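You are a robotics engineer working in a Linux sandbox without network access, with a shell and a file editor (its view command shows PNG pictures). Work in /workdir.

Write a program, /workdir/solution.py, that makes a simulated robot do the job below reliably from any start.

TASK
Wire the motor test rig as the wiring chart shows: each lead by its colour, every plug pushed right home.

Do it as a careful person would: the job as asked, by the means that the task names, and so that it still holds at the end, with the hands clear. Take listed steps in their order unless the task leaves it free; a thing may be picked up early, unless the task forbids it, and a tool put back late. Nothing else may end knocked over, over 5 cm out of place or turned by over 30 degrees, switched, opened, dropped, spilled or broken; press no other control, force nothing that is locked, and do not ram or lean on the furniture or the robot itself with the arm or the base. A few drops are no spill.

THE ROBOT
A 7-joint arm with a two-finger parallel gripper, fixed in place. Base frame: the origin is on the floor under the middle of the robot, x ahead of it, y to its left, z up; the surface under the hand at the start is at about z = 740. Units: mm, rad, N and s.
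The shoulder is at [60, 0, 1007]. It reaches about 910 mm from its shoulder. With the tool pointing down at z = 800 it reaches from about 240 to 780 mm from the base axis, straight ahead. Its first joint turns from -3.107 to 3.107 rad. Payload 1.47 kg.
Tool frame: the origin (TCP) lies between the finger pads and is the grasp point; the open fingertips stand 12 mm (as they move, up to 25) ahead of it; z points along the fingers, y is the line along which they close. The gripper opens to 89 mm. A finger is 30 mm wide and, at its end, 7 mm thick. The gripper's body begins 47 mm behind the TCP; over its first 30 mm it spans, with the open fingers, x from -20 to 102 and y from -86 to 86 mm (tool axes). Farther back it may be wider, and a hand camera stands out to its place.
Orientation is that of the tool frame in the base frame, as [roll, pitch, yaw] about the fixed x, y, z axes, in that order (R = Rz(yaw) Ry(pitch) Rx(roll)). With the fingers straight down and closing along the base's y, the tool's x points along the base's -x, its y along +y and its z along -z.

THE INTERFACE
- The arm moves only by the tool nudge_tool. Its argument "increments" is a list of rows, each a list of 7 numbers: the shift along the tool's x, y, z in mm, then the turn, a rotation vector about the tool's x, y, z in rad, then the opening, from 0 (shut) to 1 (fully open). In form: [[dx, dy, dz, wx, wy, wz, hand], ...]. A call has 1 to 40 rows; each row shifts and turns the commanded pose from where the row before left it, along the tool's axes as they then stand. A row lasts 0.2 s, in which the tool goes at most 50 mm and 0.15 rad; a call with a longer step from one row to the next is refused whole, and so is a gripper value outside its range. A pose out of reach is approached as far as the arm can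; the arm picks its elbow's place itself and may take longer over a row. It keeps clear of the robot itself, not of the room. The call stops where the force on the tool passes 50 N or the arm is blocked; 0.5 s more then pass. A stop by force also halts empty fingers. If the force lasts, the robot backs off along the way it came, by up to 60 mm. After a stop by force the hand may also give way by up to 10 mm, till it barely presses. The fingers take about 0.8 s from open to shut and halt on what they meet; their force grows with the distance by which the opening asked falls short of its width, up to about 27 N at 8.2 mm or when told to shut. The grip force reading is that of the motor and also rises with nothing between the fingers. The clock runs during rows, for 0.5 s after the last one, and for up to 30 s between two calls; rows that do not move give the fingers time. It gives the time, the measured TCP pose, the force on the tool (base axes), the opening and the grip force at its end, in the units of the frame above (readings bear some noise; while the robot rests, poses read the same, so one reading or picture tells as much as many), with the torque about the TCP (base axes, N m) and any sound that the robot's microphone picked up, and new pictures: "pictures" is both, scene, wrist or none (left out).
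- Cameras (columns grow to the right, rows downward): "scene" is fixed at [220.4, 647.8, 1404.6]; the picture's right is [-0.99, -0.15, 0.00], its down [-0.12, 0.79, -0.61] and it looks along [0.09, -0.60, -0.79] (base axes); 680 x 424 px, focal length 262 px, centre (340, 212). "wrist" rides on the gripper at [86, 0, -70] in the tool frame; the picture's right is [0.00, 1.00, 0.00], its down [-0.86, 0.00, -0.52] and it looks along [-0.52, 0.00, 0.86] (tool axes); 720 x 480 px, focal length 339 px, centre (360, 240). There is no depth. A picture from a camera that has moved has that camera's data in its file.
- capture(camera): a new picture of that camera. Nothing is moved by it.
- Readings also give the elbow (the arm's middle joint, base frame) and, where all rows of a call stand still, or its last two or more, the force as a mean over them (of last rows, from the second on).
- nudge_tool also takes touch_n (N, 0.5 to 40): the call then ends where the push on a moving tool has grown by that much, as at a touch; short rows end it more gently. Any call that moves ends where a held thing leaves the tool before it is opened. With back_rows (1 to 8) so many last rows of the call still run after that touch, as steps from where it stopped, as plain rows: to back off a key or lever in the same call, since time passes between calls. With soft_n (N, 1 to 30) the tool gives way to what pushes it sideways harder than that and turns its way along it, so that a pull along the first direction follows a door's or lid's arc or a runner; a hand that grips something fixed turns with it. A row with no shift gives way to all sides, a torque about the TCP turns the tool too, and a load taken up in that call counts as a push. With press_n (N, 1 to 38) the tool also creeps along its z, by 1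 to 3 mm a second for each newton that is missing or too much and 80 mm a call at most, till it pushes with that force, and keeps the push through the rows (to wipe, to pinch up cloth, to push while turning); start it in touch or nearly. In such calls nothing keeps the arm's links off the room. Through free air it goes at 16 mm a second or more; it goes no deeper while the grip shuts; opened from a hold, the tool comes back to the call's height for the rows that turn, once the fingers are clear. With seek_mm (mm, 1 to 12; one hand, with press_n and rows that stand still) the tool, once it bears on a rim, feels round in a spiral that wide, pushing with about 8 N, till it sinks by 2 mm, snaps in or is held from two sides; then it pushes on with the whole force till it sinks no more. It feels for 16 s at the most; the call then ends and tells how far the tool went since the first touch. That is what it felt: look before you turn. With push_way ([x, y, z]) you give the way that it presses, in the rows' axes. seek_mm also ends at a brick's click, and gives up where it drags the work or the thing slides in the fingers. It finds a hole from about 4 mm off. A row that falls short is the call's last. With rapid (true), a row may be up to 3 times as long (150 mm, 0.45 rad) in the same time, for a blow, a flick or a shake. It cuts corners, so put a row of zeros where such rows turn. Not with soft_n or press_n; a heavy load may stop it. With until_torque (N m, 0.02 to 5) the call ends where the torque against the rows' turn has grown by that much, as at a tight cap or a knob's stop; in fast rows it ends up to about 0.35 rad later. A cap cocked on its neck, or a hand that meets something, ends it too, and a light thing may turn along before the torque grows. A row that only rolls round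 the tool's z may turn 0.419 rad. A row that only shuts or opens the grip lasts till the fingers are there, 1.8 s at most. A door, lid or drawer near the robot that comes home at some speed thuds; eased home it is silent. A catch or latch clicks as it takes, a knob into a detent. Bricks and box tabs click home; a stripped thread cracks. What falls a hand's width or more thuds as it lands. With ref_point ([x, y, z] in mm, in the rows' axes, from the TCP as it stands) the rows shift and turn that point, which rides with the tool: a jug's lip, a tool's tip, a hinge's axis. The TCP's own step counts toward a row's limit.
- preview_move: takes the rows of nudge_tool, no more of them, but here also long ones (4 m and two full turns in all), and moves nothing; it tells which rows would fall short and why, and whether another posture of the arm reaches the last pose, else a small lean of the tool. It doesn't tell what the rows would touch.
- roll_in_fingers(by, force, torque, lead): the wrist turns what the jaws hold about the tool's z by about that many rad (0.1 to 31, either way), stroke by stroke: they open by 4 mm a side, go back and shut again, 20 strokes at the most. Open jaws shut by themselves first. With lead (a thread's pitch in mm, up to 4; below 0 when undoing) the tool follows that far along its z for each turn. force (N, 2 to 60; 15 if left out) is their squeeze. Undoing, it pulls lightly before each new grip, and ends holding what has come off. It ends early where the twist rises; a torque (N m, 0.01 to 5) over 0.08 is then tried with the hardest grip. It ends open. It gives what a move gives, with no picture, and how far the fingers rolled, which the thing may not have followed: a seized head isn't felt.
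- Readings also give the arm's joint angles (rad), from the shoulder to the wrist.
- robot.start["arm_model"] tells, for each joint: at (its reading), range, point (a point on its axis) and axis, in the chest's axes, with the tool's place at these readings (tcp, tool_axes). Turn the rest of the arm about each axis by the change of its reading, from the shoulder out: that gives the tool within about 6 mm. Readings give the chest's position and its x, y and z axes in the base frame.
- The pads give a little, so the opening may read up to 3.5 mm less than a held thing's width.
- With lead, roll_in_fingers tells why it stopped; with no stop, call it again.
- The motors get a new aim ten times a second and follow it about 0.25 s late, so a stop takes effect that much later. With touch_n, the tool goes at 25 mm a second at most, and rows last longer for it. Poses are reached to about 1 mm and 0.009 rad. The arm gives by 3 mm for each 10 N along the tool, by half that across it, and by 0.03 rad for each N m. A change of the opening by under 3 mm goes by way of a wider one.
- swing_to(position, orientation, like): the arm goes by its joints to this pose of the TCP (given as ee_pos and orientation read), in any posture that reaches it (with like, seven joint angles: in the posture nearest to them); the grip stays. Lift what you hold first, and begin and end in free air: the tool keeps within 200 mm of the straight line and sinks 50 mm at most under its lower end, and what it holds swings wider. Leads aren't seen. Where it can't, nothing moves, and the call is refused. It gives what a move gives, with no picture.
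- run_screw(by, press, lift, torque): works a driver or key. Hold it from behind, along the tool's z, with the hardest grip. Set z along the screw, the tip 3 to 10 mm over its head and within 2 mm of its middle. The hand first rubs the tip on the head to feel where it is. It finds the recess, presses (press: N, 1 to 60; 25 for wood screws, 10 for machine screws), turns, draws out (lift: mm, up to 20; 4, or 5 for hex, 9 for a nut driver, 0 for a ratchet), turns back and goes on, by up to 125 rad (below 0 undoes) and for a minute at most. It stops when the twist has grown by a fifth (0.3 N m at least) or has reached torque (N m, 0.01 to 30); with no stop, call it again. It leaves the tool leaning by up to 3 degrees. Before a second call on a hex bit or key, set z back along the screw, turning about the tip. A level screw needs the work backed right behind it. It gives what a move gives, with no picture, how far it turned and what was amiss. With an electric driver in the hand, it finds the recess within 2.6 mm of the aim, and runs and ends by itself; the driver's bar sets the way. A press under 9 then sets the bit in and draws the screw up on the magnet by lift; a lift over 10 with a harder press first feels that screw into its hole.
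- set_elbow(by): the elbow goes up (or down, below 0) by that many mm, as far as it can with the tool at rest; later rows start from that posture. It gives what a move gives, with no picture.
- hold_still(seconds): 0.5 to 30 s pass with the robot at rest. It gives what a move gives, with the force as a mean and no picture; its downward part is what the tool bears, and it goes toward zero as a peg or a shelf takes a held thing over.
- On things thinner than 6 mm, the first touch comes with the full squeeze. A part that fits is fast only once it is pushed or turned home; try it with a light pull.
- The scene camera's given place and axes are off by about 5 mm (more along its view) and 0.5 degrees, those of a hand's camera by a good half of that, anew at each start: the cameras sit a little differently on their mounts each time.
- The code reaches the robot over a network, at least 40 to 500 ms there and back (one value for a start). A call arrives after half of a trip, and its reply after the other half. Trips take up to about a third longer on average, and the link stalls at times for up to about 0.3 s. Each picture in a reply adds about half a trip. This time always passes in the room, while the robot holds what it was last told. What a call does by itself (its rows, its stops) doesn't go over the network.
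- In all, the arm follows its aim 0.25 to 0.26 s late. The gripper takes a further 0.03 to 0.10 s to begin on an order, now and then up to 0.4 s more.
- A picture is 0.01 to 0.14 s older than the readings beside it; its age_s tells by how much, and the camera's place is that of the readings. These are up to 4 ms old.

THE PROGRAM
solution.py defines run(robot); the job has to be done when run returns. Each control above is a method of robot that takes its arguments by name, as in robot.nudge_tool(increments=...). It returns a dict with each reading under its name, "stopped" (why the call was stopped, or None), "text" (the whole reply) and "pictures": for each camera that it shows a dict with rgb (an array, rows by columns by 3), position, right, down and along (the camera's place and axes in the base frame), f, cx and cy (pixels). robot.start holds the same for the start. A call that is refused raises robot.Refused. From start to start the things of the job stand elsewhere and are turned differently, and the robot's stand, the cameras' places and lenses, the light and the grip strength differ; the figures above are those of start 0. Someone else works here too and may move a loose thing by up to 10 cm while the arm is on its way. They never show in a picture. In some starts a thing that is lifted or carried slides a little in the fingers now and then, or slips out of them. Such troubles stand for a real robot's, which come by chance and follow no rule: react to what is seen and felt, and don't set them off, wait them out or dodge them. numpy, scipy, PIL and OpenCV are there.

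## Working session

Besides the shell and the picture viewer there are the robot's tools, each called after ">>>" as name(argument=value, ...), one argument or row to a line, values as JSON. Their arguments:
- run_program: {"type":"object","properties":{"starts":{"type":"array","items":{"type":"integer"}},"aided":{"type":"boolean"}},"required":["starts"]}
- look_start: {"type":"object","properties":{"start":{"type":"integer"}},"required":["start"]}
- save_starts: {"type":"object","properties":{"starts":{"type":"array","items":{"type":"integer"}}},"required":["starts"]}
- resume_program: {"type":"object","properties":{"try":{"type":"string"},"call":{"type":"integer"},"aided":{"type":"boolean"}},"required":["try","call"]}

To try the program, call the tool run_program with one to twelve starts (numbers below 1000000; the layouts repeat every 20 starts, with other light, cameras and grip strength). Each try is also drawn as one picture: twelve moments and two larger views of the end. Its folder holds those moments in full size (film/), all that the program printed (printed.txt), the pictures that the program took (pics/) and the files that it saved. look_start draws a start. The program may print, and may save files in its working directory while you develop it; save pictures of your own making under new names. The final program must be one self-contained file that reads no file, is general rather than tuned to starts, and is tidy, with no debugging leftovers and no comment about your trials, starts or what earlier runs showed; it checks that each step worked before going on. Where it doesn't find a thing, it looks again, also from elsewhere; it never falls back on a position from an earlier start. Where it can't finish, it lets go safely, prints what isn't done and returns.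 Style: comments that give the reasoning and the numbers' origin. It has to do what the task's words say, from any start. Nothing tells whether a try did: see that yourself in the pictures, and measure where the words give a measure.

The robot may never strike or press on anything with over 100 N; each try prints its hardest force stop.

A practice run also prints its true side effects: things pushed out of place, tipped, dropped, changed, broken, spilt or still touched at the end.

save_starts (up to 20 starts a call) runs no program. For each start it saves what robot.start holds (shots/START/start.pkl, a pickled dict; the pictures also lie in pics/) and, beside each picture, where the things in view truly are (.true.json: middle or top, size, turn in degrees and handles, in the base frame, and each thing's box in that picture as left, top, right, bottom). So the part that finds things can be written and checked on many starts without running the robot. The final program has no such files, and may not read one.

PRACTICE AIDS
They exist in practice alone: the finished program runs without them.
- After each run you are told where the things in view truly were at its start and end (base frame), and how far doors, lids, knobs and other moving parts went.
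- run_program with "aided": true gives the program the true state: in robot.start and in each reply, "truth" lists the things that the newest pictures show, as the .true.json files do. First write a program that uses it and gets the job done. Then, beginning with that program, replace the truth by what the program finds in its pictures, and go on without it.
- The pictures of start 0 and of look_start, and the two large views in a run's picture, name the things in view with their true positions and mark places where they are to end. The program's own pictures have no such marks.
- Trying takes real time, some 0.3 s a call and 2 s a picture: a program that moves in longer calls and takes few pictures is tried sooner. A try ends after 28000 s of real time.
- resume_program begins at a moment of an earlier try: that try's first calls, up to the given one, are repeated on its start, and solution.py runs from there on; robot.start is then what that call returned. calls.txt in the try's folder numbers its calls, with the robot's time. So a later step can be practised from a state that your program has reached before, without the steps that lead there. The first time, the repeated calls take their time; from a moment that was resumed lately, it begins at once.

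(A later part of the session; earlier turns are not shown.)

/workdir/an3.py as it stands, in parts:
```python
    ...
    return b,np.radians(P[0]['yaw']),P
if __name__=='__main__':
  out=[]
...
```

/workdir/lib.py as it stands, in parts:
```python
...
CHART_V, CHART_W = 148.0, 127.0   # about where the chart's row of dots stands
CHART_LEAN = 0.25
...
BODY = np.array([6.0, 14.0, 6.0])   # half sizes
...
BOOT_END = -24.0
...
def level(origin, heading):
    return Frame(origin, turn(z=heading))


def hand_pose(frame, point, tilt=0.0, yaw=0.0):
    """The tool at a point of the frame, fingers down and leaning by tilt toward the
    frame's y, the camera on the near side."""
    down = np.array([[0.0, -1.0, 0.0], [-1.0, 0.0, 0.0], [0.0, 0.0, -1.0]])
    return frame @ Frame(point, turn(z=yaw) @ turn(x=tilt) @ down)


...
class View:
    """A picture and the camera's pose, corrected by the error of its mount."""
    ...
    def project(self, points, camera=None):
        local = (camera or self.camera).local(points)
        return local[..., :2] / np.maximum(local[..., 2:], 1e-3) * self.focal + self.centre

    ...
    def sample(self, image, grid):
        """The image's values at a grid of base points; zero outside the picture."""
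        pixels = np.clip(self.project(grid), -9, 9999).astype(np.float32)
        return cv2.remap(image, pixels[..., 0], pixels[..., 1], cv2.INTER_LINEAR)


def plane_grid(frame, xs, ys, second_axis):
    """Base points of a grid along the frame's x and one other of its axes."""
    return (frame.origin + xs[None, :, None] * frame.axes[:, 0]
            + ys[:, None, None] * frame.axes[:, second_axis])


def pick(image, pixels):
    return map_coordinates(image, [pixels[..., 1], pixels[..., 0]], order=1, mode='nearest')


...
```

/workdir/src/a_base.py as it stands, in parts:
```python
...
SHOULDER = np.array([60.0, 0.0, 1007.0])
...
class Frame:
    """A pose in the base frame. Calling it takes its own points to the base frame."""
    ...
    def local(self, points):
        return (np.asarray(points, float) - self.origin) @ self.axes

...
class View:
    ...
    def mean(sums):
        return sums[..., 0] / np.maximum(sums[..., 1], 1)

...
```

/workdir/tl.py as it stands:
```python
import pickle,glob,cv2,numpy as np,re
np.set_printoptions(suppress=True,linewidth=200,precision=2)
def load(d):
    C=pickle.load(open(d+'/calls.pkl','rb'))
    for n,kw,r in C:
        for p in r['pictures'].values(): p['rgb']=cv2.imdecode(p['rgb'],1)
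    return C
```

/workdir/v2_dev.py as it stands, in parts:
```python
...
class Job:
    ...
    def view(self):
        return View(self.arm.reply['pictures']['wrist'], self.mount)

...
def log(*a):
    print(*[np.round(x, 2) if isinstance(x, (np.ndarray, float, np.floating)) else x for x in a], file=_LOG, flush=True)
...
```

```bash
cd /workdir && cat src/a_base.py src/b_plug.py > lib.py && cat > ev.py <<'E'
"""evaluate aided runs: final plug positions and in-hand drift"""
from lib import *
import pickle,sys,glob
np.set_printoptions(suppress=True,linewidth=200,precision=1)
def fr(r): return Frame(r['ee_pos'], Rotation.from_euler('xyz', r['orientation']).as_matrix())
for d in sys.argv[1:]:
    C=pickle.load(open(d+'/calls.pkl','rb'))
    T=[r['truth'] for n,k,r in C if r['pictures']]
    rigs=[t for tt in T for t in tt if t['name']=='motor test rig']
    P=[t for t in T[-1] if 'plug' in t['name']]
    c=np.array([p['centre'] for p in P])
    if len(P)<10: print(d,'plugs',len(P));continue
    dirn=np.linalg.svd(c-c.mean(0))[2][0]; n=np.cross(dirn,[0,0,1]); n*=np.sign(n@(c.mean(0)-SHOULDER))
    v=(c-c.mean(0))@n; v-=np.median(v)
    print(d,'rig moved',np.array(rigs[-1]['centre'])-rigs[0]['centre'],'v',v)
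    last=None
    for k,(n_,kw,r) in enumerate(C):
        if r['pictures'] and 10<r['gripper_width']<14:
            f=fr(r); L=[(np.linalg.norm(f.local(t['centre'])-[-7,0,21]),t) for t in r['truth'] if 'plug' in t['name']]
            e,t=min(L,key=lambda x:x[0]); p=f.local(t['centre']); tilt=t['tilt']
            if last is not None and last[0]==k-1 or (last is not None and k-last[0]<=2):
                if np.linalg.norm(p-last[1])>1.7 or abs(tilt-last[2])>2: print('   slip',k,t['name'],last[1],p,last[2],tilt)
            last=(k,p,tilt)
E
python3 ev.py runs/011_* runs/012_*; grep -h -E "^(aim|in |home)|stopped" runs/012_start10/log.txt | cut -c1-60,130-260 | sed -n 22,45p; cat runs/012_start4/log.txt | head -12
```

```text
runs/011_start1 rig moved [1. 0. 0.] v [-0.3  0.  -0.   0.1  0.3 -0.1  0.2 -0.4  0.4 -0.1]
runs/011_start2 rig moved [0. 0. 0.] v [ 0.  0.  0.  0. -0. -0. -0. -0.  0. -0.]
   slip 148 blue test plug [-6.5 -0.1 22.5] [-6.7  0.4 23. ] 90 93
runs/011_start3 rig moved [0. 0. 0.] v [-0.6  0.2  0.4  0.  -0.2  0.1 -0.6 -0.  -0.4  0.6]
runs/012_start10 rig moved [0. 0. 0.] v [ 1.1  0.8  0.  -2.5 -0.3 -0.4 -0.8 -0.   0.4  0.3]
   slip 78 yellow test plug [-7.2  0.4 22.3] [-7.3  0.2 22.3] 90 93
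runs/012_start11 rig moved [1. 1. 0.] v [-0.3  0.3  0.2 -0.3  0.2 -0.7 -0.1  0.1 -0.4  0.1]
runs/012_start12 rig moved [0. 0. 0.] v [-0.  -0.2 -0.   0.2 -2.4  0.5  0.2  0.   0.2 -0.5]
runs/012_start4 rig moved [0. 0. 0.] v [-0.  -0.1  0.1  0.  -0.3 -0.4  0.3  0.2 -0.2  0.4]
runs/012_start5 rig moved [0. 0. 0.] v [-0.1 -0.4  0.5  0.2 -0.5  0.1 -0.2  0.4  0.1 -0.1]
runs/012_start6 rig moved [0. 0. 0.] v [-0.4 -0.1  0.5 -0.   0.  -1.2  0.5 -0.1  0.2  0.3]
   slip 114 green test plug [-7.7 -0.3 22.7] [-7.9  0.2 23.3] 90 94
runs/012_start7 rig moved [1. 0. 0.] v [ 0.2 -0.2  0.2 -0.  -0.2  0.5  0.  -0.5  0.  -0. ]
runs/012_start8 rig moved [0. 0. 0.] v [ 0.1  0.4 -0.5 -0.1 -0.2 -0.1  0.1  0.3 -0.   0. ]
in [-0.07  4.61  0.29] [ 1.56 -3.59  1.14]
home [-0.02 12.36  0.05] [ 0.54 -7.95 -0.04] snap
home [ 0.06 13.36  0.15] [ 1.42 -7.99  0.48] snap
home [ 0.07 13.86  0.15] [ 2.1  -9.34  0.84] snap
home [ 0.07 13.88  0.09] [  2.99 -11.3    3.1 ] snap
aim [ 0.46 -3.86 -0.16]
in [-0.07  4.43 -1.02] [ 1.62 -2.8  -1.55]
# 81 nudge t 194.4 13 [498.2, 201.3, 815.5] F [-1.3, -0.8, 0 row 11: the force on the tool changed by as much as was ask
home [-0.01 10.48 -1.25] [ 0.79 -1.3   0.3 ] 
# 82 nudge t 196.6 9 [498.2, 201.2, 815.3] F [-0.3, 0.2, 1.1ow 8: the force on the tool changed by as much as was aske
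home [ 0.01 10.63 -1.22] [-0.2 -0.3  1.1] 
# 83 nudge t 198.5 9 [498.1, 201.2, 815.1] F [0.5, 0.2, -0.9ow 7: the force on the tool changed by as much as was aske
home [-0.14 10.68 -1.19] [-0.2  0.5 -0.9] 
# 84 nudge t 200.1 10 [498.1, 201.2, 815.1] F [-0.5, 0.4, -0 row 5: the force on the tool changed by as much as was aske
home [-0.14 10.68 -1.19] [-0.4 -0.5 -0.1] 
# 85 nudge t 201.8 11 [498.1, 201.2, 815.1] F [-0.2, 0.0, -0 row 6: the force on the tool changed by as much as was aske
home [-0.14 10.68 -1.19] [-0.  -0.2 -0.1] 
# 86 nudge t 203.5 12 [498.2, 201.2, 815.3] F [-1.5, 0.1, 1.row 6: the force on the tool changed by as much as was aske
home [-0.03 10.63 -1.22] [-0.11 -1.5   1.  ] 
# 87 nudge t 205.5 13 [498.1, 201.2, 815.1] F [0.7, 1.0, -0.row 7: the force on the tool changed by as much as was aske
home [ 0.02 10.73 -1.12] [-1.    0.71 -0.6 ] 
# 88 nudge t 207.3 13 [498.1, 201.1, 815.0] F [0.3, -0.1, -1 row 6: the force on the tool changed by as much as was aske
home [-0.07 10.75 -1.19] [ 0.1  0.3 -1.3] 
aim [-0.19 -4.09  0.07]
# 1 swing t 5.0 0 [360.4, 397.3, 1084.2] F [-0.7, 1.0, -0.2] w 88.8 q [-0.26  0.24  1.35  1.61 -0.24  1.48 -2.81]   
# 2 nudge t 6.4 3 [359.9, 397.5, 1084.0] F [0.12, -0.04, -0.14] w 88.8 q [-0.26  0.24  1.35  1.61 -0.24  1.48 -2.81] PIC  
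# 3 nudge t 10.7 5 [395.0, 417.4, 1113.8] F [0.05, 0.11, 0.36] w 88.8 q [-0.88  0.26  1.94  1.81 -0.36  1.1  -2.76] PIC  
# 4 nudge t 13.5 9 [381.9, 414.2, 924.0] F [0.37, 0.37, -0.19] w 88.8 q [-0.92  0.06  1.8   2.41 -0.52  0.22 -2.57] PIC  
# 5 nudge t 20.7 5 [414.3, 430.9, 864.8] F [-0.04, 0.13, -0.56] w 88.8 q [-1.94 -0.25  2.83  2.19  0.06  0.37 -3.05] PIC  
# 6 nudge t 22.8 5 [400.5, 418.8, 863.7] F [-0.26, 0.04, 0.08] w 88.8 q [-2.14 -0.35  3.02  1.91  0.06  0.89 -3.06] PIC  
# 7 nudge t 25.7 9 [372.3, 462.2, 884.2] F [-0.39, 0.2, 0.33] w 88.8 q [-1.61 -0.35  2.59  1.94  0.03  0.78 -2.21] PIC  
# 8 nudge t 28.3 10 [417.9, 413.2, 883.6] F [-0.3, -0.4, 0.0] w 88.8 q [-2.19 -0.19  3.05  2.15  0.    0.52 -3.07] PIC  
Traceback (most recent call last):
  File "solution.py", line 789, in run
    try: _run(REC)
         ~~~~^^^^^
```

```bash
cd /workdir && cat > an10.py <<'E'
from lib import *
import pickle,sys,re
np.set_printoptions(suppress=True,linewidth=200,precision=2)
def fr(r): return Frame(r['ee_pos'], Rotation.from_euler('xyz', r['orientation']).as_matrix())
d=sys.argv[1];C=pickle.load(open(d+'/calls.pkl','rb'))
m=re.search(r'rig \[(.*?)\] (\S+)',open(d+'/log.txt').read());rig=level(list(map(float,m[1].split())),np.radians(float(m[2])))
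for k in range(int(sys.argv[2]),int(sys.argv[3])):
    n,kw,r=C[k]
    if 'ee_pos' not in r: continue
    f=fr(r);F=np.array(r.get('mean force',r['contact_force']))
    ex=''
    if r['pictures']:
        L=[(np.linalg.norm(f.local(t['centre'])-[-7,0,21]),t) for t in r['truth'] if 'plug' in t['name']]
        e,t=min(L,key=lambda x:x[0]); ex=(f.local(t['centre']),t['tilt'],t['foot_top_z'])
    print(k,r['time'],rig.local(f.origin),'pitch',round(np.degrees(np.arcsin(f.axes[:,2]@rig.axes[:,1])),1),'F',F@rig.axes,'T',np.array(r['torque'])@rig.axes,r['gripper_width'],r['grip_force'],r.get('heard',''),(r['stopped'] or '')[:12],*ex)
E
python3 an10.py runs/012_start10 75 92; echo; python3 an10.py runs/012_start6 111 124; echo; python3 an10.py runs/011_start2 145 156; grep -n -B3 -A3 "changed by" runs/012_start12/log.txt | cut -c1-150 | head -30
```

```text
75 173.3 [-236.72  -80.5    39.59] pitch 0.0 F [ 0.01  0.08 -0.19] T [ 0.01  0.02 -0.01] 27.7 0.2   [-9.05  1.49 76.51] 90 [752.0, 764.0]
76 177.5 [-236.81  -78.6   -14.61] pitch -0.1 F [-0.17  0.39  0.03] T [ 0.02 -0.02  0.01] 27.7 0.0  
77 179.0 [-236.81  -78.6   -14.61] pitch -0.1 F [-0.34 -0.12  0.16] T [-0.   -0.03  0.02] 12.0 28.1   [-7.25  0.37 22.29] 90 [752.0, 764.0]
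78 187.2 [-174.81  -45.06   21.39] pitch -0.1 F [-0.28  0.06 -0.28] T [-0.01  0.02  0.01] 12.0 28.0   [-7.35  0.17 22.29] 93 [786.0, 801.0]
79 188.7 [-174.56  -37.16   21.29] pitch -0.1 F [ 0.06  0.08 -0.15] T [ 0.    0.   -0.01] 12.0 27.2  
80 191.6 [-175.11  -28.76   20.59] pitch -0.4 F [ 1.62 -2.8  -1.55] T [-0.12 -0.01 -0.03] 12.0 28.0  
81 194.4 [-175.18  -22.56   20.59] pitch -0.8 F [ 0.79 -1.3   0.3 ] T [-0.06 -0.03 -0.04] 12.0 28.1  stopped in r
82 196.6 [-175.08  -22.56   20.39] pitch -0.4 F [-0.2 -0.3  1.1] T [-0.08  0.    0.  ] 12.0 28.1  stopped in r
83 198.5 [-175.08  -22.66   20.19] pitch -0.0 F [-0.2  0.5 -0.9] T [-0.11  0.   -0.04] 12.0 28.3  stopped in r
84 200.1 [-175.08  -22.66   20.19] pitch -0.0 F [-0.4 -0.5 -0.1] T [-0.12  0.03  0.01] 12.0 27.8  stopped in r
85 201.8 [-175.08  -22.66   20.19] pitch -0.0 F [-0.  -0.2 -0.1] T [-0.09 -0.02  0.  ] 12.0 27.5  stopped in r
86 203.5 [-175.08  -22.56   20.39] pitch -0.4 F [-0.11 -1.5   1.  ] T [-0.08  0.01 -0.02] 12.0 28.1  stopped in r
87 205.5 [-175.08  -22.66   20.19] pitch 0.1 F [-1.    0.71 -0.6 ] T [-0.06 -0.01  0.02] 12.0 27.6  stopped in r
88 207.3 [-174.98  -22.66   20.09] pitch 0.2 F [ 0.1  0.3 -1.3] T [-0.09  0.02  0.  ] 12.0 27.9  stopped in r
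89 208.6 [-174.78  -22.66   19.39] pitch 0.2 F [-0.03 -0.2  -0.41] T [0.01 0.01 0.01] 23.9 0.1   [-6.84 -0.02 21.32] 92 [787.0, 800.0]
90 210.7 [-175.49  -25.16   81.59] pitch 0.2 F [ 0.27 -0.21 -0.04] T [-0.03 -0.02 -0.04] 23.9 0.1  

111 280.2 [156.86 -73.89  41.66] pitch -0.0 F [-0.12  0.33 -0.07] T [-0.02  0.01  0.01] 28.2 0.1   [-7.23 -0.78 78.6 ] 90 [752.0, 764.0]
112 284.4 [157.01 -74.45 -14.24] pitch -0.0 F [-0.17  0.59  0.02] T [ 0.01  0.04 -0.01] 28.2 0.0  
113 286.0 [157.01 -74.45 -14.24] pitch -0.0 F [0.16 0.   0.01] T [-0.01 -0.06  0.  ] 11.9 27.9   [-7.66 -0.33 22.7 ] 90 [752.0, 764.0]
114 292.6 [137.71 -44.32  22.36] pitch 0.1 F [ 0.11  0.1  -0.33] T [-0.01 -0.04 -0.03] 11.9 28.0   [-7.94  0.15 23.32] 94 [786.0, 802.0]
115 294.1 [137.37 -36.26  21.56] pitch -0.0 F [-0.02 -0.13  0.07] T [-0.01  0.02  0.01] 11.9 28.4  
116 297.1 [137.03 -28.2   20.66] pitch -0.4 F [ 0.66 -4.05 -1.68] T [-0.12 -0.01 -0.02] 11.9 27.7  
117 300.1 [137.27 -21.13  20.96] pitch -0.9 F [-0.01  1.41 -1.3 ] T [-0.06 -0.03  0.  ] 11.9 27.2  stopped in r
118 302.1 [137.06 -21.2   20.86] pitch -0.6 F [-2.87 -8.52  3.98] T [-0.1   0.07  0.08] 11.9 28.0  
119 303.3 [137.06 -21.06  20.86] pitch -0.8 F [ -3.04 -11.16   5.13] T [-0.17  0.07  0.1 ] 11.9 27.7  
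120 304.5 [137.06 -20.92  20.86] pitch -0.8 F [ -2.98 -11.34   4.95] T [-0.19  0.08  0.1 ] 11.9 27.9  
121 305.7 [137.05 -20.21  21.16] pitch -0.8 F [ -3.37 -12.44   5.64] T [-0.18  0.03  0.12] 11.9 28.0 snap 
122 307.5 [137.12 -20.14  21.26] pitch -0.9 F [ 0.13  0.31 -0.18] T [-0.02  0.01  0.  ] 24.0 0.1   [-7.51  0.45 23.08] 92 [787.0, 800.0]
123 309.6 [136.38 -26.15  81.86] pitch 0.2 F [-0.4  -0.05  0.51] T [-0.02 -0.02 -0.01] 24.0 0.0  

145 383.0 [294.89 -75.23 -14.69] pitch -0.0 F [-0.3  -0.04  0.16] T [ 0.04 -0.04 -0.02] 28.0 0.0  
146 384.7 [294.89 -75.23 -14.59] pitch -0.0 F [-0.11 -0.12 -0.11] T [-0.01 -0.01  0.  ] 12.0 28.0   [-6.52 -0.08 22.5 ] 90 [752.0, 764.0]
147 393.6 [171.29 -69.62  55.71] pitch -0.2 F [-0.21  0.35 -0.3 ] T [-0.01 -0.01 -0.01] 12.0 27.6  
148 399.5 [ 98.44 -43.48  21.91] pitch -0.1 F [0.28 0.33 0.08] T [ 0.   -0.01 -0.01] 12.0 27.6   [-6.69  0.4  22.99] 93 [787.0, 801.0]
149 401.2 [ 96.82 -36.06  21.51] pitch 0.1 F [-0.11 -0.08 -0.14] T [-0.05  0.01 -0.03] 12.0 27.8  
150 404.4 [ 96.88 -27.5   20.81] pitch -0.1 F [-0.18 -4.03  0.28] T [-0.06 -0.01  0.01] 12.0 28.0  
151 407.0 [ 96.95 -20.64  20.91] pitch -0.0 F [-1.49  2.62 -0.7 ] T [0.04 0.01 0.03] 12.0 28.4  stopped in r
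152 409.1 [ 96.67 -20.36  21.01] pitch -0.2 F [-1.01 -8.34  2.45] T [-0.13  0.01  0.05] 12.0 27.6  
153 410.4 [ 96.74 -19.3   21.01] pitch -0.3 F [-0.53 -9.65  3.14] T [-0.18 -0.    0.02] 12.0 27.5 snap 
154 411.8 [ 96.6  -18.31  21.01] pitch -0.3 F [ -0.53 -10.22   2.82] T [-0.18 -0.04  0.03] 12.0 27.7  
155 413.1 [ 96.53 -18.24  21.01] pitch -0.3 F [ -0.39 -10.24   3.15] T [-0.2 -0.   0. ] 12.0 27.7  
250-aim [ 1.3  -4.01 -0.09]
251-# 112 nudge t 325.0 13 [396.7, 360.0, 814.3] F [-2.94, -0.6, -3.23] w 12.0 q [-0.28  0.74  1.22  2.07 -0.86  0.98 -2.53]   
252-in [-0.01  3.87 -1.2 ] [-1.67 -2.49 -3.23]
253:# 113 nudge t 328.3 13 [400.8, 364.5, 814.3] F [-0.1, 0.0, 0.2] w 12.0 q [-0.26  0.75  1.2   2.04 -0.86  1.   -2.54]   stopped in row 12: the forc
254-home [-0.18  9.94 -1.23] [-0.07 -0.07  0.2 ] 
255:# 114 nudge t 330.3 9 [400.8, 364.6, 814.3] F [-1.4, -0.7, 1.4] w 12.0 q [-0.26  0.75  1.2   2.04 -0.86  1.   -2.54]   stopped in row 5: the force
256-home [-0.25 10.01 -1.23] [-0.51 -1.48  1.4 ] 
257:# 115 nudge t 332.6 10 [400.8, 364.6, 814.2] F [-0.4, 0.1, 0.4] w 12.0 q [-0.26  0.74  1.2   2.05 -0.86  0.99 -2.54]   stopped in row 6: the force
258-home [-0.24 10.07 -1.23] [-0.36 -0.21  0.4 ] 
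259:# 116 nudge t 334.9 11 [400.8, 364.4, 813.9] F [-0.2, -0.3, 0.3] w 12.0 q [-0.27  0.74  1.2   2.06 -0.86  0.97 -2.54]   stopped in row 6: the forc
260-home [-0.28 10.11 -1.22] [ 0.07 -0.35  0.3 ] 
261:# 117 nudge t 337.2 12 [400.7, 364.7, 814.0] F [0.7, -0.3, 0.5] w 12.0 q [-0.26  0.74  1.2   2.06 -0.86  0.97 -2.53]   stopped in row 6: the force
262-home [-0.25 10.25 -1.12] [0.71 0.28 0.5 ] 
263:# 118 nudge t 339.6 12 [401.3, 365.2, 813.8] F [0.4, 1.3, -1.3] w 12.0 q [-0.26  0.74  1.2   2.05 -0.86  0.97 -2.53]   stopped in row 7: the force
264-home [-0.17 11.03 -1.32] [-0.63  1.21 -1.3 ] 
265:# 119 nudge t 341.9 12 [401.8, 365.6, 813.9] F [0.8, -0.3, -1.0] w 12.0 q [-0.26  0.74  1.2   2.05 -0.86  0.98 -2.53]   stopped in row 7: the forc
266-home [-0.18 11.59 -1.36] [ 0.78  0.35 -1.  ] 
267:# 120 nudge t 344.0 12 [402.2, 365.7, 814.0] F [-0.8, -0.2, 0.0] w 12.0 q [-0.26  0.74  1.2   2.04 -0.86  0.99 -2.54]   stopped in row 6: the forc
268-home [-0.09 11.88 -1.36] [-0.43 -0.7   0.  ] 
269-# 121 nudge t 345.8 3 [402.1, 365.6, 814.0] F [-0.06, 0.01, 0.12] w 24.1 q [-0.27  0.74  1.2   2.06 -0.86  0.97 -2.54] PIC  
270-    truth home [ 18.68 -13.98  -1.92] 0 92 tool [-8.55  0.19 21.06]
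```

```bash
cd /workdir && cat > an11.py <<'E'
import tl,cv2,numpy as np,sys
rows=[]
for d,a,b in [('runs/012_start10',77,78),('runs/012_start6',113,114),('runs/011_start2',146,148)]:
    C=tl.load(d)
    rows+=[cv2.resize(C[k][2]['pictures']['wrist']['rgb'][235:415,325:395],None,fx=3.5,fy=3.5,interpolation=cv2.INTER_CUBIC) for k in (a,b)]
top=np.hstack(rows)
rows=[]
for d in ['runs/012_start10','runs/012_start6','runs/011_start2']:
    C=tl.load(d); ks=[k for k,c in enumerate(C) if c[2]['pictures'] and 10<c[2]['gripper_width']<14][:2]
    rows+=[cv2.resize(C[k][2]['pictures']['wrist']['rgb'][235:415,325:395],None,fx=3.5,fy=3.5,interpolation=cv2.INTER_CUBIC) for k in ks]
im=np.vstack([top,np.hstack(rows)]).astype(np.float32)
im=255*(im/255)**0.7
cv2.imwrite('/tmp/m.png',im[...,::-1].astype(np.uint8))
E
python3 an11.py
```

```text
(no output)
```

View /tmp/m.png

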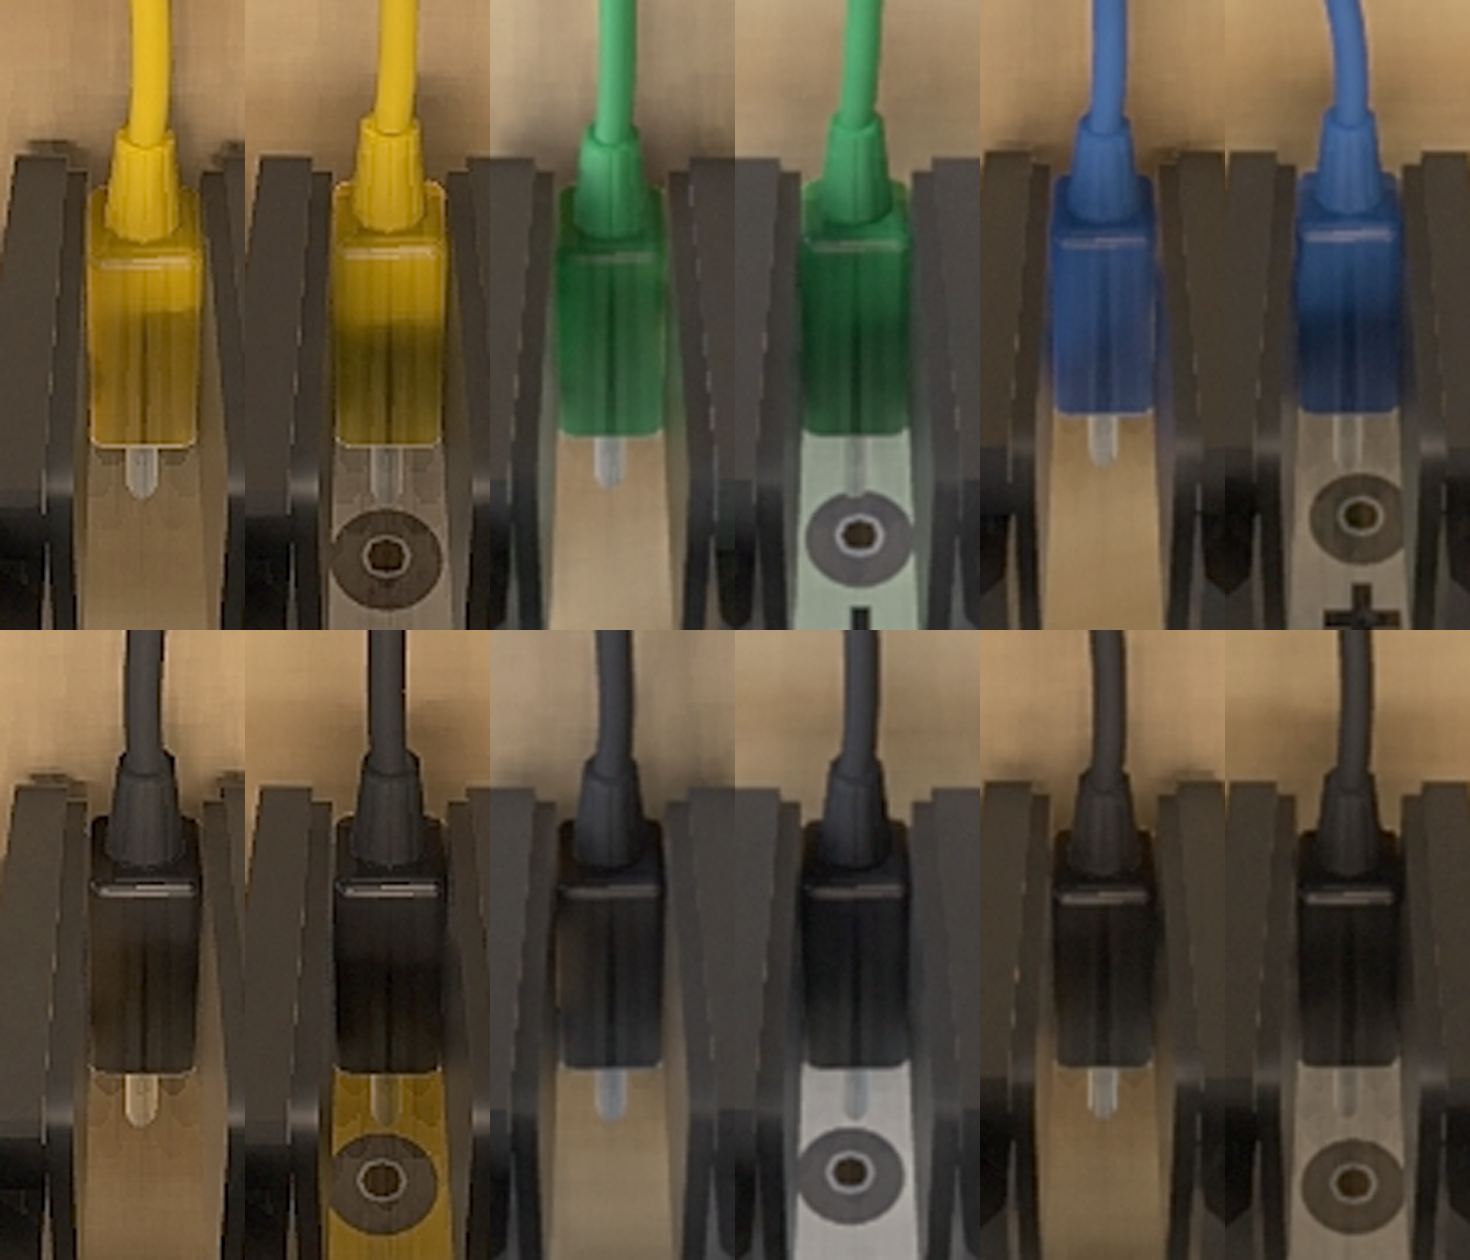

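```bash
cd /workdir && cat > an12.py <<'E'
from lib import *
import tl,sys,re,glob
np.set_printoptions(suppress=True,linewidth=200,precision=1)
def fr(r): return Frame(r['ee_pos'], Rotation.from_euler('xyz', r['orientation']).as_matrix())

def peak(values):
    """Where the values are highest, to a fraction of a step."""
    at = int(np.clip(np.argmax(values), 1, len(values) - 2))
    low, top, high = values[at - 1:at + 2]
    return at + np.clip(0.5 * (low - high) / min(low - 2 * top + high, -1e-9), -1, 1)

def front_row(view, plug):
    """The picture row of the held plug's front edge: the first sharp step beside the pin."""
    ys = np.arange(-2.0, 40.0, 0.25)
    pixels = view.project(plug([[[x, y, BODY[2]] for x in (-4.5, -4, -3.5, -3, 3, 3.5, 4, 4.5)] for y in ys]))
    colours = np.stack([pick(view.rgb[..., channel], pixels).mean(axis=1) for channel in range(3)], axis=1)
    step = np.linalg.norm(gaussian_filter1d(np.sqrt(colours), 2.0, axis=0, order=1), axis=1)
    first = np.argmax(step > 0.5 * step.max())
    return np.interp(first - 1 + peak(step[max(first - 1,0):first + 9]), np.arange(len(ys)), pixels[:, 0, 1])

def slide_of(gripped, now, plug_then, plug_now):
    boot = np.array([0, BOOT_END, 0])
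    col, row = np.round(gripped.project(plug_then(boot))).astype(int)
    patch = gripped.rgb[row - 9:row + 13, col - 12:col + 13]
    match = cv2.matchTemplate(now.rgb[row - 39:row + 43, col - 14:col + 15], patch, cv2.TM_CCOEFF_NORMED).max(axis=1)
    shifts = np.array([peak(match) - 30, front_row(now, plug_now) - front_row(gripped, plug_then)])
    marks = np.array([boot, [0, BODY[1], BODY[2]]])
    def pose(x): return plug_now.moved([0,x[0],x[1],x[2],0,0])
    def misfit(x):
        moved = (now.project(pose(x)(marks)) - now.project(plug_now(marks)))[:, 1]
        return np.concatenate([(moved - shifts) / 0.4, x / [1.5, 1.5, 0.15]])
    return least_squares(misfit, np.zeros(3)).x, shifts, match.max()
if __name__=='__main__':
  A=[]
  for d in sys.argv[1:]:
    C=tl.load(d);txt=open(d+'/log.txt').read()
    m=re.search(r'mount \[(.*?)\] \[(.*?)\]',txt)
    if not m: continue
    mount=np.array(m[1].split()+m[2].split(),float)*[1,1,1,1e-3,1e-3,1e-3]
    H=[np.array(h.split(),float) for h in re.findall(r'held \[(.*?)\]',txt)]
    ks=[k for k,c in enumerate(C) if c[2]['pictures'] and 10<c[2]['gripper_width']<14]
    for h,a,b in zip(H,ks[::2],ks[1::2]):
        ra,rb=C[a][2],C[b][2];ta,tb=fr(ra),fr(rb)
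        tilt=np.arccos(-ta.axes[2,2]) if ta.axes[2,2]>-0.9998 else 0
        held=Frame(h, hand_pose(level([0, 0, 0], 0), [0, 0, 0], tilt).axes.T)
        x,sh,q=slide_of(View(ra['pictures']['wrist'],mount),View(rb['pictures']['wrist'],mount),ta@held,tb@held)
        tr=[]
        for r,f in((ra,ta),(rb,tb)):
            L=[(np.linalg.norm(f.local(t['centre'])-[-7,0,21]),t) for t in r['truth'] if 'plug' in t['name']]
            e,t=min(L,key=lambda x:x[0]); tr.append((*(f@held).local(t['centre'])[1:],t['tilt']))
        dt=np.subtract(tr[1],tr[0]);A.append([*x[:2],np.degrees(x[2]),*dt,q,*tr[0][:2]])
        if abs(np.degrees(x[2]))>0.9 or abs(dt[2])>1 or q<0.9 or np.abs(x[:2]).max()>.5: print(d,a,t['name'],round(tilt,2),x*[1,1,57.3],sh,round(q,2),'truth',dt)
  A=np.array(A);print(len(A),A.mean(0).round(2),A.std(0).round(2))
E
python3 an12.py runs/011_* runs/012_*
```

```text
runs/011_start1 42 red test plug 0 [-0.  0.  1.] [-0.8  0.3] 0.87 truth [0.5 0.4 0. ]
runs/011_start1 57 red test plug 0 [-0.  0.  1.] [-0.8  0.4] 0.92 truth [-0.3  0.3  0. ]
runs/011_start1 73 yellow test plug 0 [-0.4 -0.4 -1.5] [-0.6 -2.1] 0.97 truth [0.5 0.2 1. ]
runs/011_start1 89 yellow test plug 0 [-0.4 -0.5 -0.9] [-1.1 -2.1] 0.94 truth [0.3 0.2 0. ]
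runs/011_start1 107 green test plug 0 [ 0.1  0.1 -0.4] [0.6 0.1] 0.87 truth [0.  0.1 0. ]
runs/011_start1 126 green test plug 0 [0.  0.  0.1] [-0.   0.1] 0.78 truth [-0.4 -0.1  0. ]
runs/011_start1 141 blue test plug 0 [0.1 0.1 0.2] [0.1 0.3] 0.83 truth [0.2 0.2 0. ]
runs/011_start2 72 yellow test plug 0.12 [-0.3 -0.4 -1.2] [-0.4 -1.6] 0.96 truth [-0.2  0.4  0. ]
runs/011_start2 103 green test plug 0 [ 0.1  0.  -0.3] [0.4 0.1] 0.86 truth [-0.4  0.5  0. ]
runs/011_start2 118 green test plug 0 [0.  0.  0.1] [-0.   0.1] 0.75 truth [-0.2  0.6  0. ]
runs/011_start2 132 blue test plug 0 [0.1 0.1 0.1] [0.2 0.3] 0.85 truth [-0.6 -0.1  0. ]
runs/011_start2 146 blue test plug 0 [-0.2 -0.1  2.1] [-2.   0.1] 0.89 truth [ 0.2 -0.5  3. ]
runs/011_start3 15 black test plug 0 [ 0.   0.  -0.1] [0.3 0.2] 0.86 truth [-0.1  0.3  0. ]
runs/011_start3 30 black test plug 0 [ 0.1  0.  -0.6] [ 0.6 -0. ] 0.89 truth [ 0.3 -0.   0. ]
runs/011_start3 93 yellow test plug 0 [-0.3 -0.3 -1.5] [-0.1 -1.7] 0.95 truth [ 0.2 -0.5  0. ]
runs/011_start3 111 green test plug 0 [-0.2 -0.1  1.7] [-1.9 -0. ] 0.89 truth [-0.1 -0.5  2. ]
runs/011_start3 126 green test plug 0 [0.  0.  0.1] [0.  0.2] 0.84 truth [ 0.5 -0.2  0. ]
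runs/011_start3 143 blue test plug 0 [-0.  -0.  -0.1] [ 0.  -0.1] 0.79 truth [-0.7  0.4  0. ]
runs/011_start3 161 blue test plug 0 [ 0.  -0.  -0.3] [ 0.3 -0.1] 0.77 truth [0.6 0.5 0. ]
runs/012_start10 62 red test plug 0 [-0.   0.   0.4] [-0.3  0.1] 0.89 truth [ 0.2 -0.   0. ]
runs/012_start10 77 yellow test plug 0 [-0.6 -0.5  1.5] [-3.4 -1.7] 0.97 truth [0.1 0.  3. ]
runs/012_start10 96 yellow test plug 0 [-0.3 -0.3 -1.3] [-0.1 -1.6] 0.95 truth [ 0.8 -0.3  0. ]
runs/012_start10 129 green test plug 0 [0.  0.1 0.2] [0.1 0.3] 0.82 truth [ 0.1 -0.2  0. ]
runs/012_start10 142 blue test plug 0 [-0.2 -0.3 -1.4] [ 0.  -1.6] 0.92 truth [-0.7  0.2  0. ]
runs/012_start11 45 red test plug 0 [-0. -0. -0.] [ 0.  -0.1] 0.89 truth [ 1.1 -0.1  0. ]
runs/012_start11 90 yellow test plug 0 [0.1 0.1 1. ] [-0.3  0.8] 0.93 truth [-0.2  0.4  0. ]
runs/012_start11 106 green test plug 0 [0.  0.  0.2] [-0.   0.1] 0.82 truth [0.2 0.4 0. ]
runs/012_start11 121 green test plug 0 [0.  0.1 0.5] [-0.2  0.3] 0.72 truth [ 0.4 -0.3  0. ]
runs/012_start11 136 blue test plug 0 [-0.   0.   0.6] [-0.5  0.2] 0.82 truth [1.1 0.2 0. ]
runs/012_start11 152 blue test plug 0 [0.  0.  0.3] [-0.2  0.2] 0.87 truth [ 0.1 -0.5  0. ]
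runs/012_start12 42 red test plug 0 [-0.1 -0.1  1.1] [-1.1  0.1] 0.95 truth [0.1 0.4 0. ]
runs/012_start12 57 red test plug 0 [-0.1 -0.   1.4] [-1.2  0.3] 0.92 truth [-0.2  0.2  0. ]
runs/012_start12 89 yellow test plug 0 [-0.2 -0.3 -1.5] [ 0.  -1.5] 0.96 truth [-0.1  0.7  0. ]
runs/012_start12 108 green test plug 0 [-0.2 -0.2  2. ] [-2.3 -0.1] 0.86 truth [0.2 0.2 2. ]
runs/012_start12 128 green test plug 0 [ 0.   0.  -0.1] [0.1 0. ] 0.79 truth [0.  0.1 0. ]
runs/012_start12 143 blue test plug 0 [0.1 0.1 0.1] [0.2 0.3] 0.86 truth [ 0.4 -0.3  0. ]
runs/012_start12 157 blue test plug 0 [ 0.   0.  -0.2] [0.3 0. ] 0.89 truth [0.3 0.1 0. ]
runs/012_start5 43 red test plug 0 [-0.1 -0.1  1. ] [-1.1  0. ] 0.86 truth [-0.4 -0.3  0. ]
runs/012_start5 58 red test plug 0 [-0.  -0.   0.7] [-0.6  0.1] 0.89 truth [-0.9  0.1  0. ]
runs/012_start5 73 yellow test plug 0 [-0.4 -0.4 -1.4] [-0.5 -2.1] 0.96 truth [-0.4 -0.2  0. ]
runs/012_start5 88 yellow test plug 0 [-0.3 -0.3 -1.4] [-0.2 -1.8] 0.97 truth [-0.6  0.3  0. ]
runs/012_start5 120 green test plug 0 [0. 0. 0.] [0.2 0.2] 0.86 truth [-0.3  0.4  0. ]
runs/012_start6 56 red test plug 0 [-0.2 -0.1  1.7] [-1.9  0. ] 0.93 truth [-0.8 -0.2  2. ]
runs/012_start6 98 green test plug 0 [0.  0.1 0.1] [0.2 0.2] 0.87 truth [-0.1  0.2  0. ]
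runs/012_start6 113 green test plug 0 [-0.3 -0.2  3.5] [-3.6  0.1] 0.78 truth [ 0.3 -0.6  4. ]
runs/012_start6 129 blue test plug 0 [0.  0.1 0.3] [-0.   0.3] 0.86 truth [0.4 0.4 0. ]
runs/012_start7 29 black test plug 0 [ 0.1  0.1 -1.1] [ 1.2 -0.2] 0.83 truth [-0.3  0.   0. ]
runs/012_start7 87 yellow test plug 0 [-0.2 -0.3 -1.7] [ 0.2 -1.8] 0.96 truth [-0.1  0.1  0. ]
runs/012_start7 104 green test plug 0 [0.  0.1 0.1] [0.2 0.2] 0.82 truth [-0.9  0.1  0. ]
runs/012_start7 118 green test plug 0.02 [ 0.1  0.1 -0.9] [ 1.  -0.1] 0.8 truth [-0.6 -0.5  0. ]
runs/012_start7 136 blue test plug 0.06 [ 1.   1.  -8.9] [13.2  0.2] 0.65 truth [-0.1 -0.2  0. ]
runs/012_start7 149 blue test plug 0.05 [ 0.   0.  -0.6] [ 0.5 -0.2] 0.73 truth [-0.   0.5  0. ]
runs/012_start8 42 red test plug 0 [-0.3  0.   8.4] [-6.1  1.9] 0.84 truth [-0.7  0.5  0. ]
runs/012_start8 87 yellow test plug 0.13 [0.2 0.3 1.2] [0.1 1.6] 0.92 truth [ 0.1 -0.4  0. ]
runs/012_start8 103 green test plug 0 [-0. -0.  0.] [-0. -0.] 0.89 truth [ 0.1 -0.2  0. ]
runs/012_start8 119 green test plug 0 [-0.  -0.  -0.1] [ 0. -0.] 0.78 truth [-0.2 -0.3  0. ]
runs/012_start8 133 blue test plug 0 [-0.  -0.  -0.2] [ 0.1 -0.1] 0.89 truth [ 0.1 -0.5  0. ]
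100 [-0.  -0.   0.1 -0.   0.1  0.2  0.9  2.5 -0.8] [0.2 0.2 1.5 0.5 0.3 0.7 0.1 0.4 0.5]
```

```bash
cd /workdir && cat > an13.py <<'E'
from lib import *
import tl,sys,re,glob
np.set_printoptions(suppress=True,linewidth=200,precision=1)
def fr(r): return Frame(r['ee_pos'], Rotation.from_euler('xyz', r['orientation']).as_matrix())
def setup(d):
    C=tl.load(d);txt=open(d+'/log.txt').read()
    m=re.search(r'mount \[(.*?)\] \[(.*?)\]',txt)
    mount=np.array(m[1].split()+m[2].split(),float)*[1,1,1,1e-3,1e-3,1e-3]
    m=re.search(r'rig \[(.*?)\] (\S+)',txt);rig=level(list(map(float,m[1].split())),np.radians(float(m[2])))
    return C,mount,rig
if __name__=='__main__':
  out=[]
  for d in sys.argv[1:]:
    C,mount,rig=setup(d)
    v=View(C[4][2]['pictures']['wrist'],mount)
    out.append(v.sample(v.rgb,plane_grid(rig,np.arange(-200,200,.4),np.arange(44,-12,-.4),2)))
    v=View(C[3][2]['pictures']['wrist'],mount)
    sheet = rig.moved([0, CHART_V, CHART_W, -CHART_LEAN, 0, 0])
    out[-1]=np.hstack([out[-1],v.sample(v.rgb,plane_grid(sheet,np.arange(-250,250,1.1),np.arange(77,-77,-1.1)[:140],2))])
  cv2.imwrite('/tmp/m.png',np.vstack(out)[...,::-1].astype(np.uint8))
E
python3 an13.py runs/011_* runs/012_start{5,6,7,8,10,11,12}
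```

```text
(no output)
```

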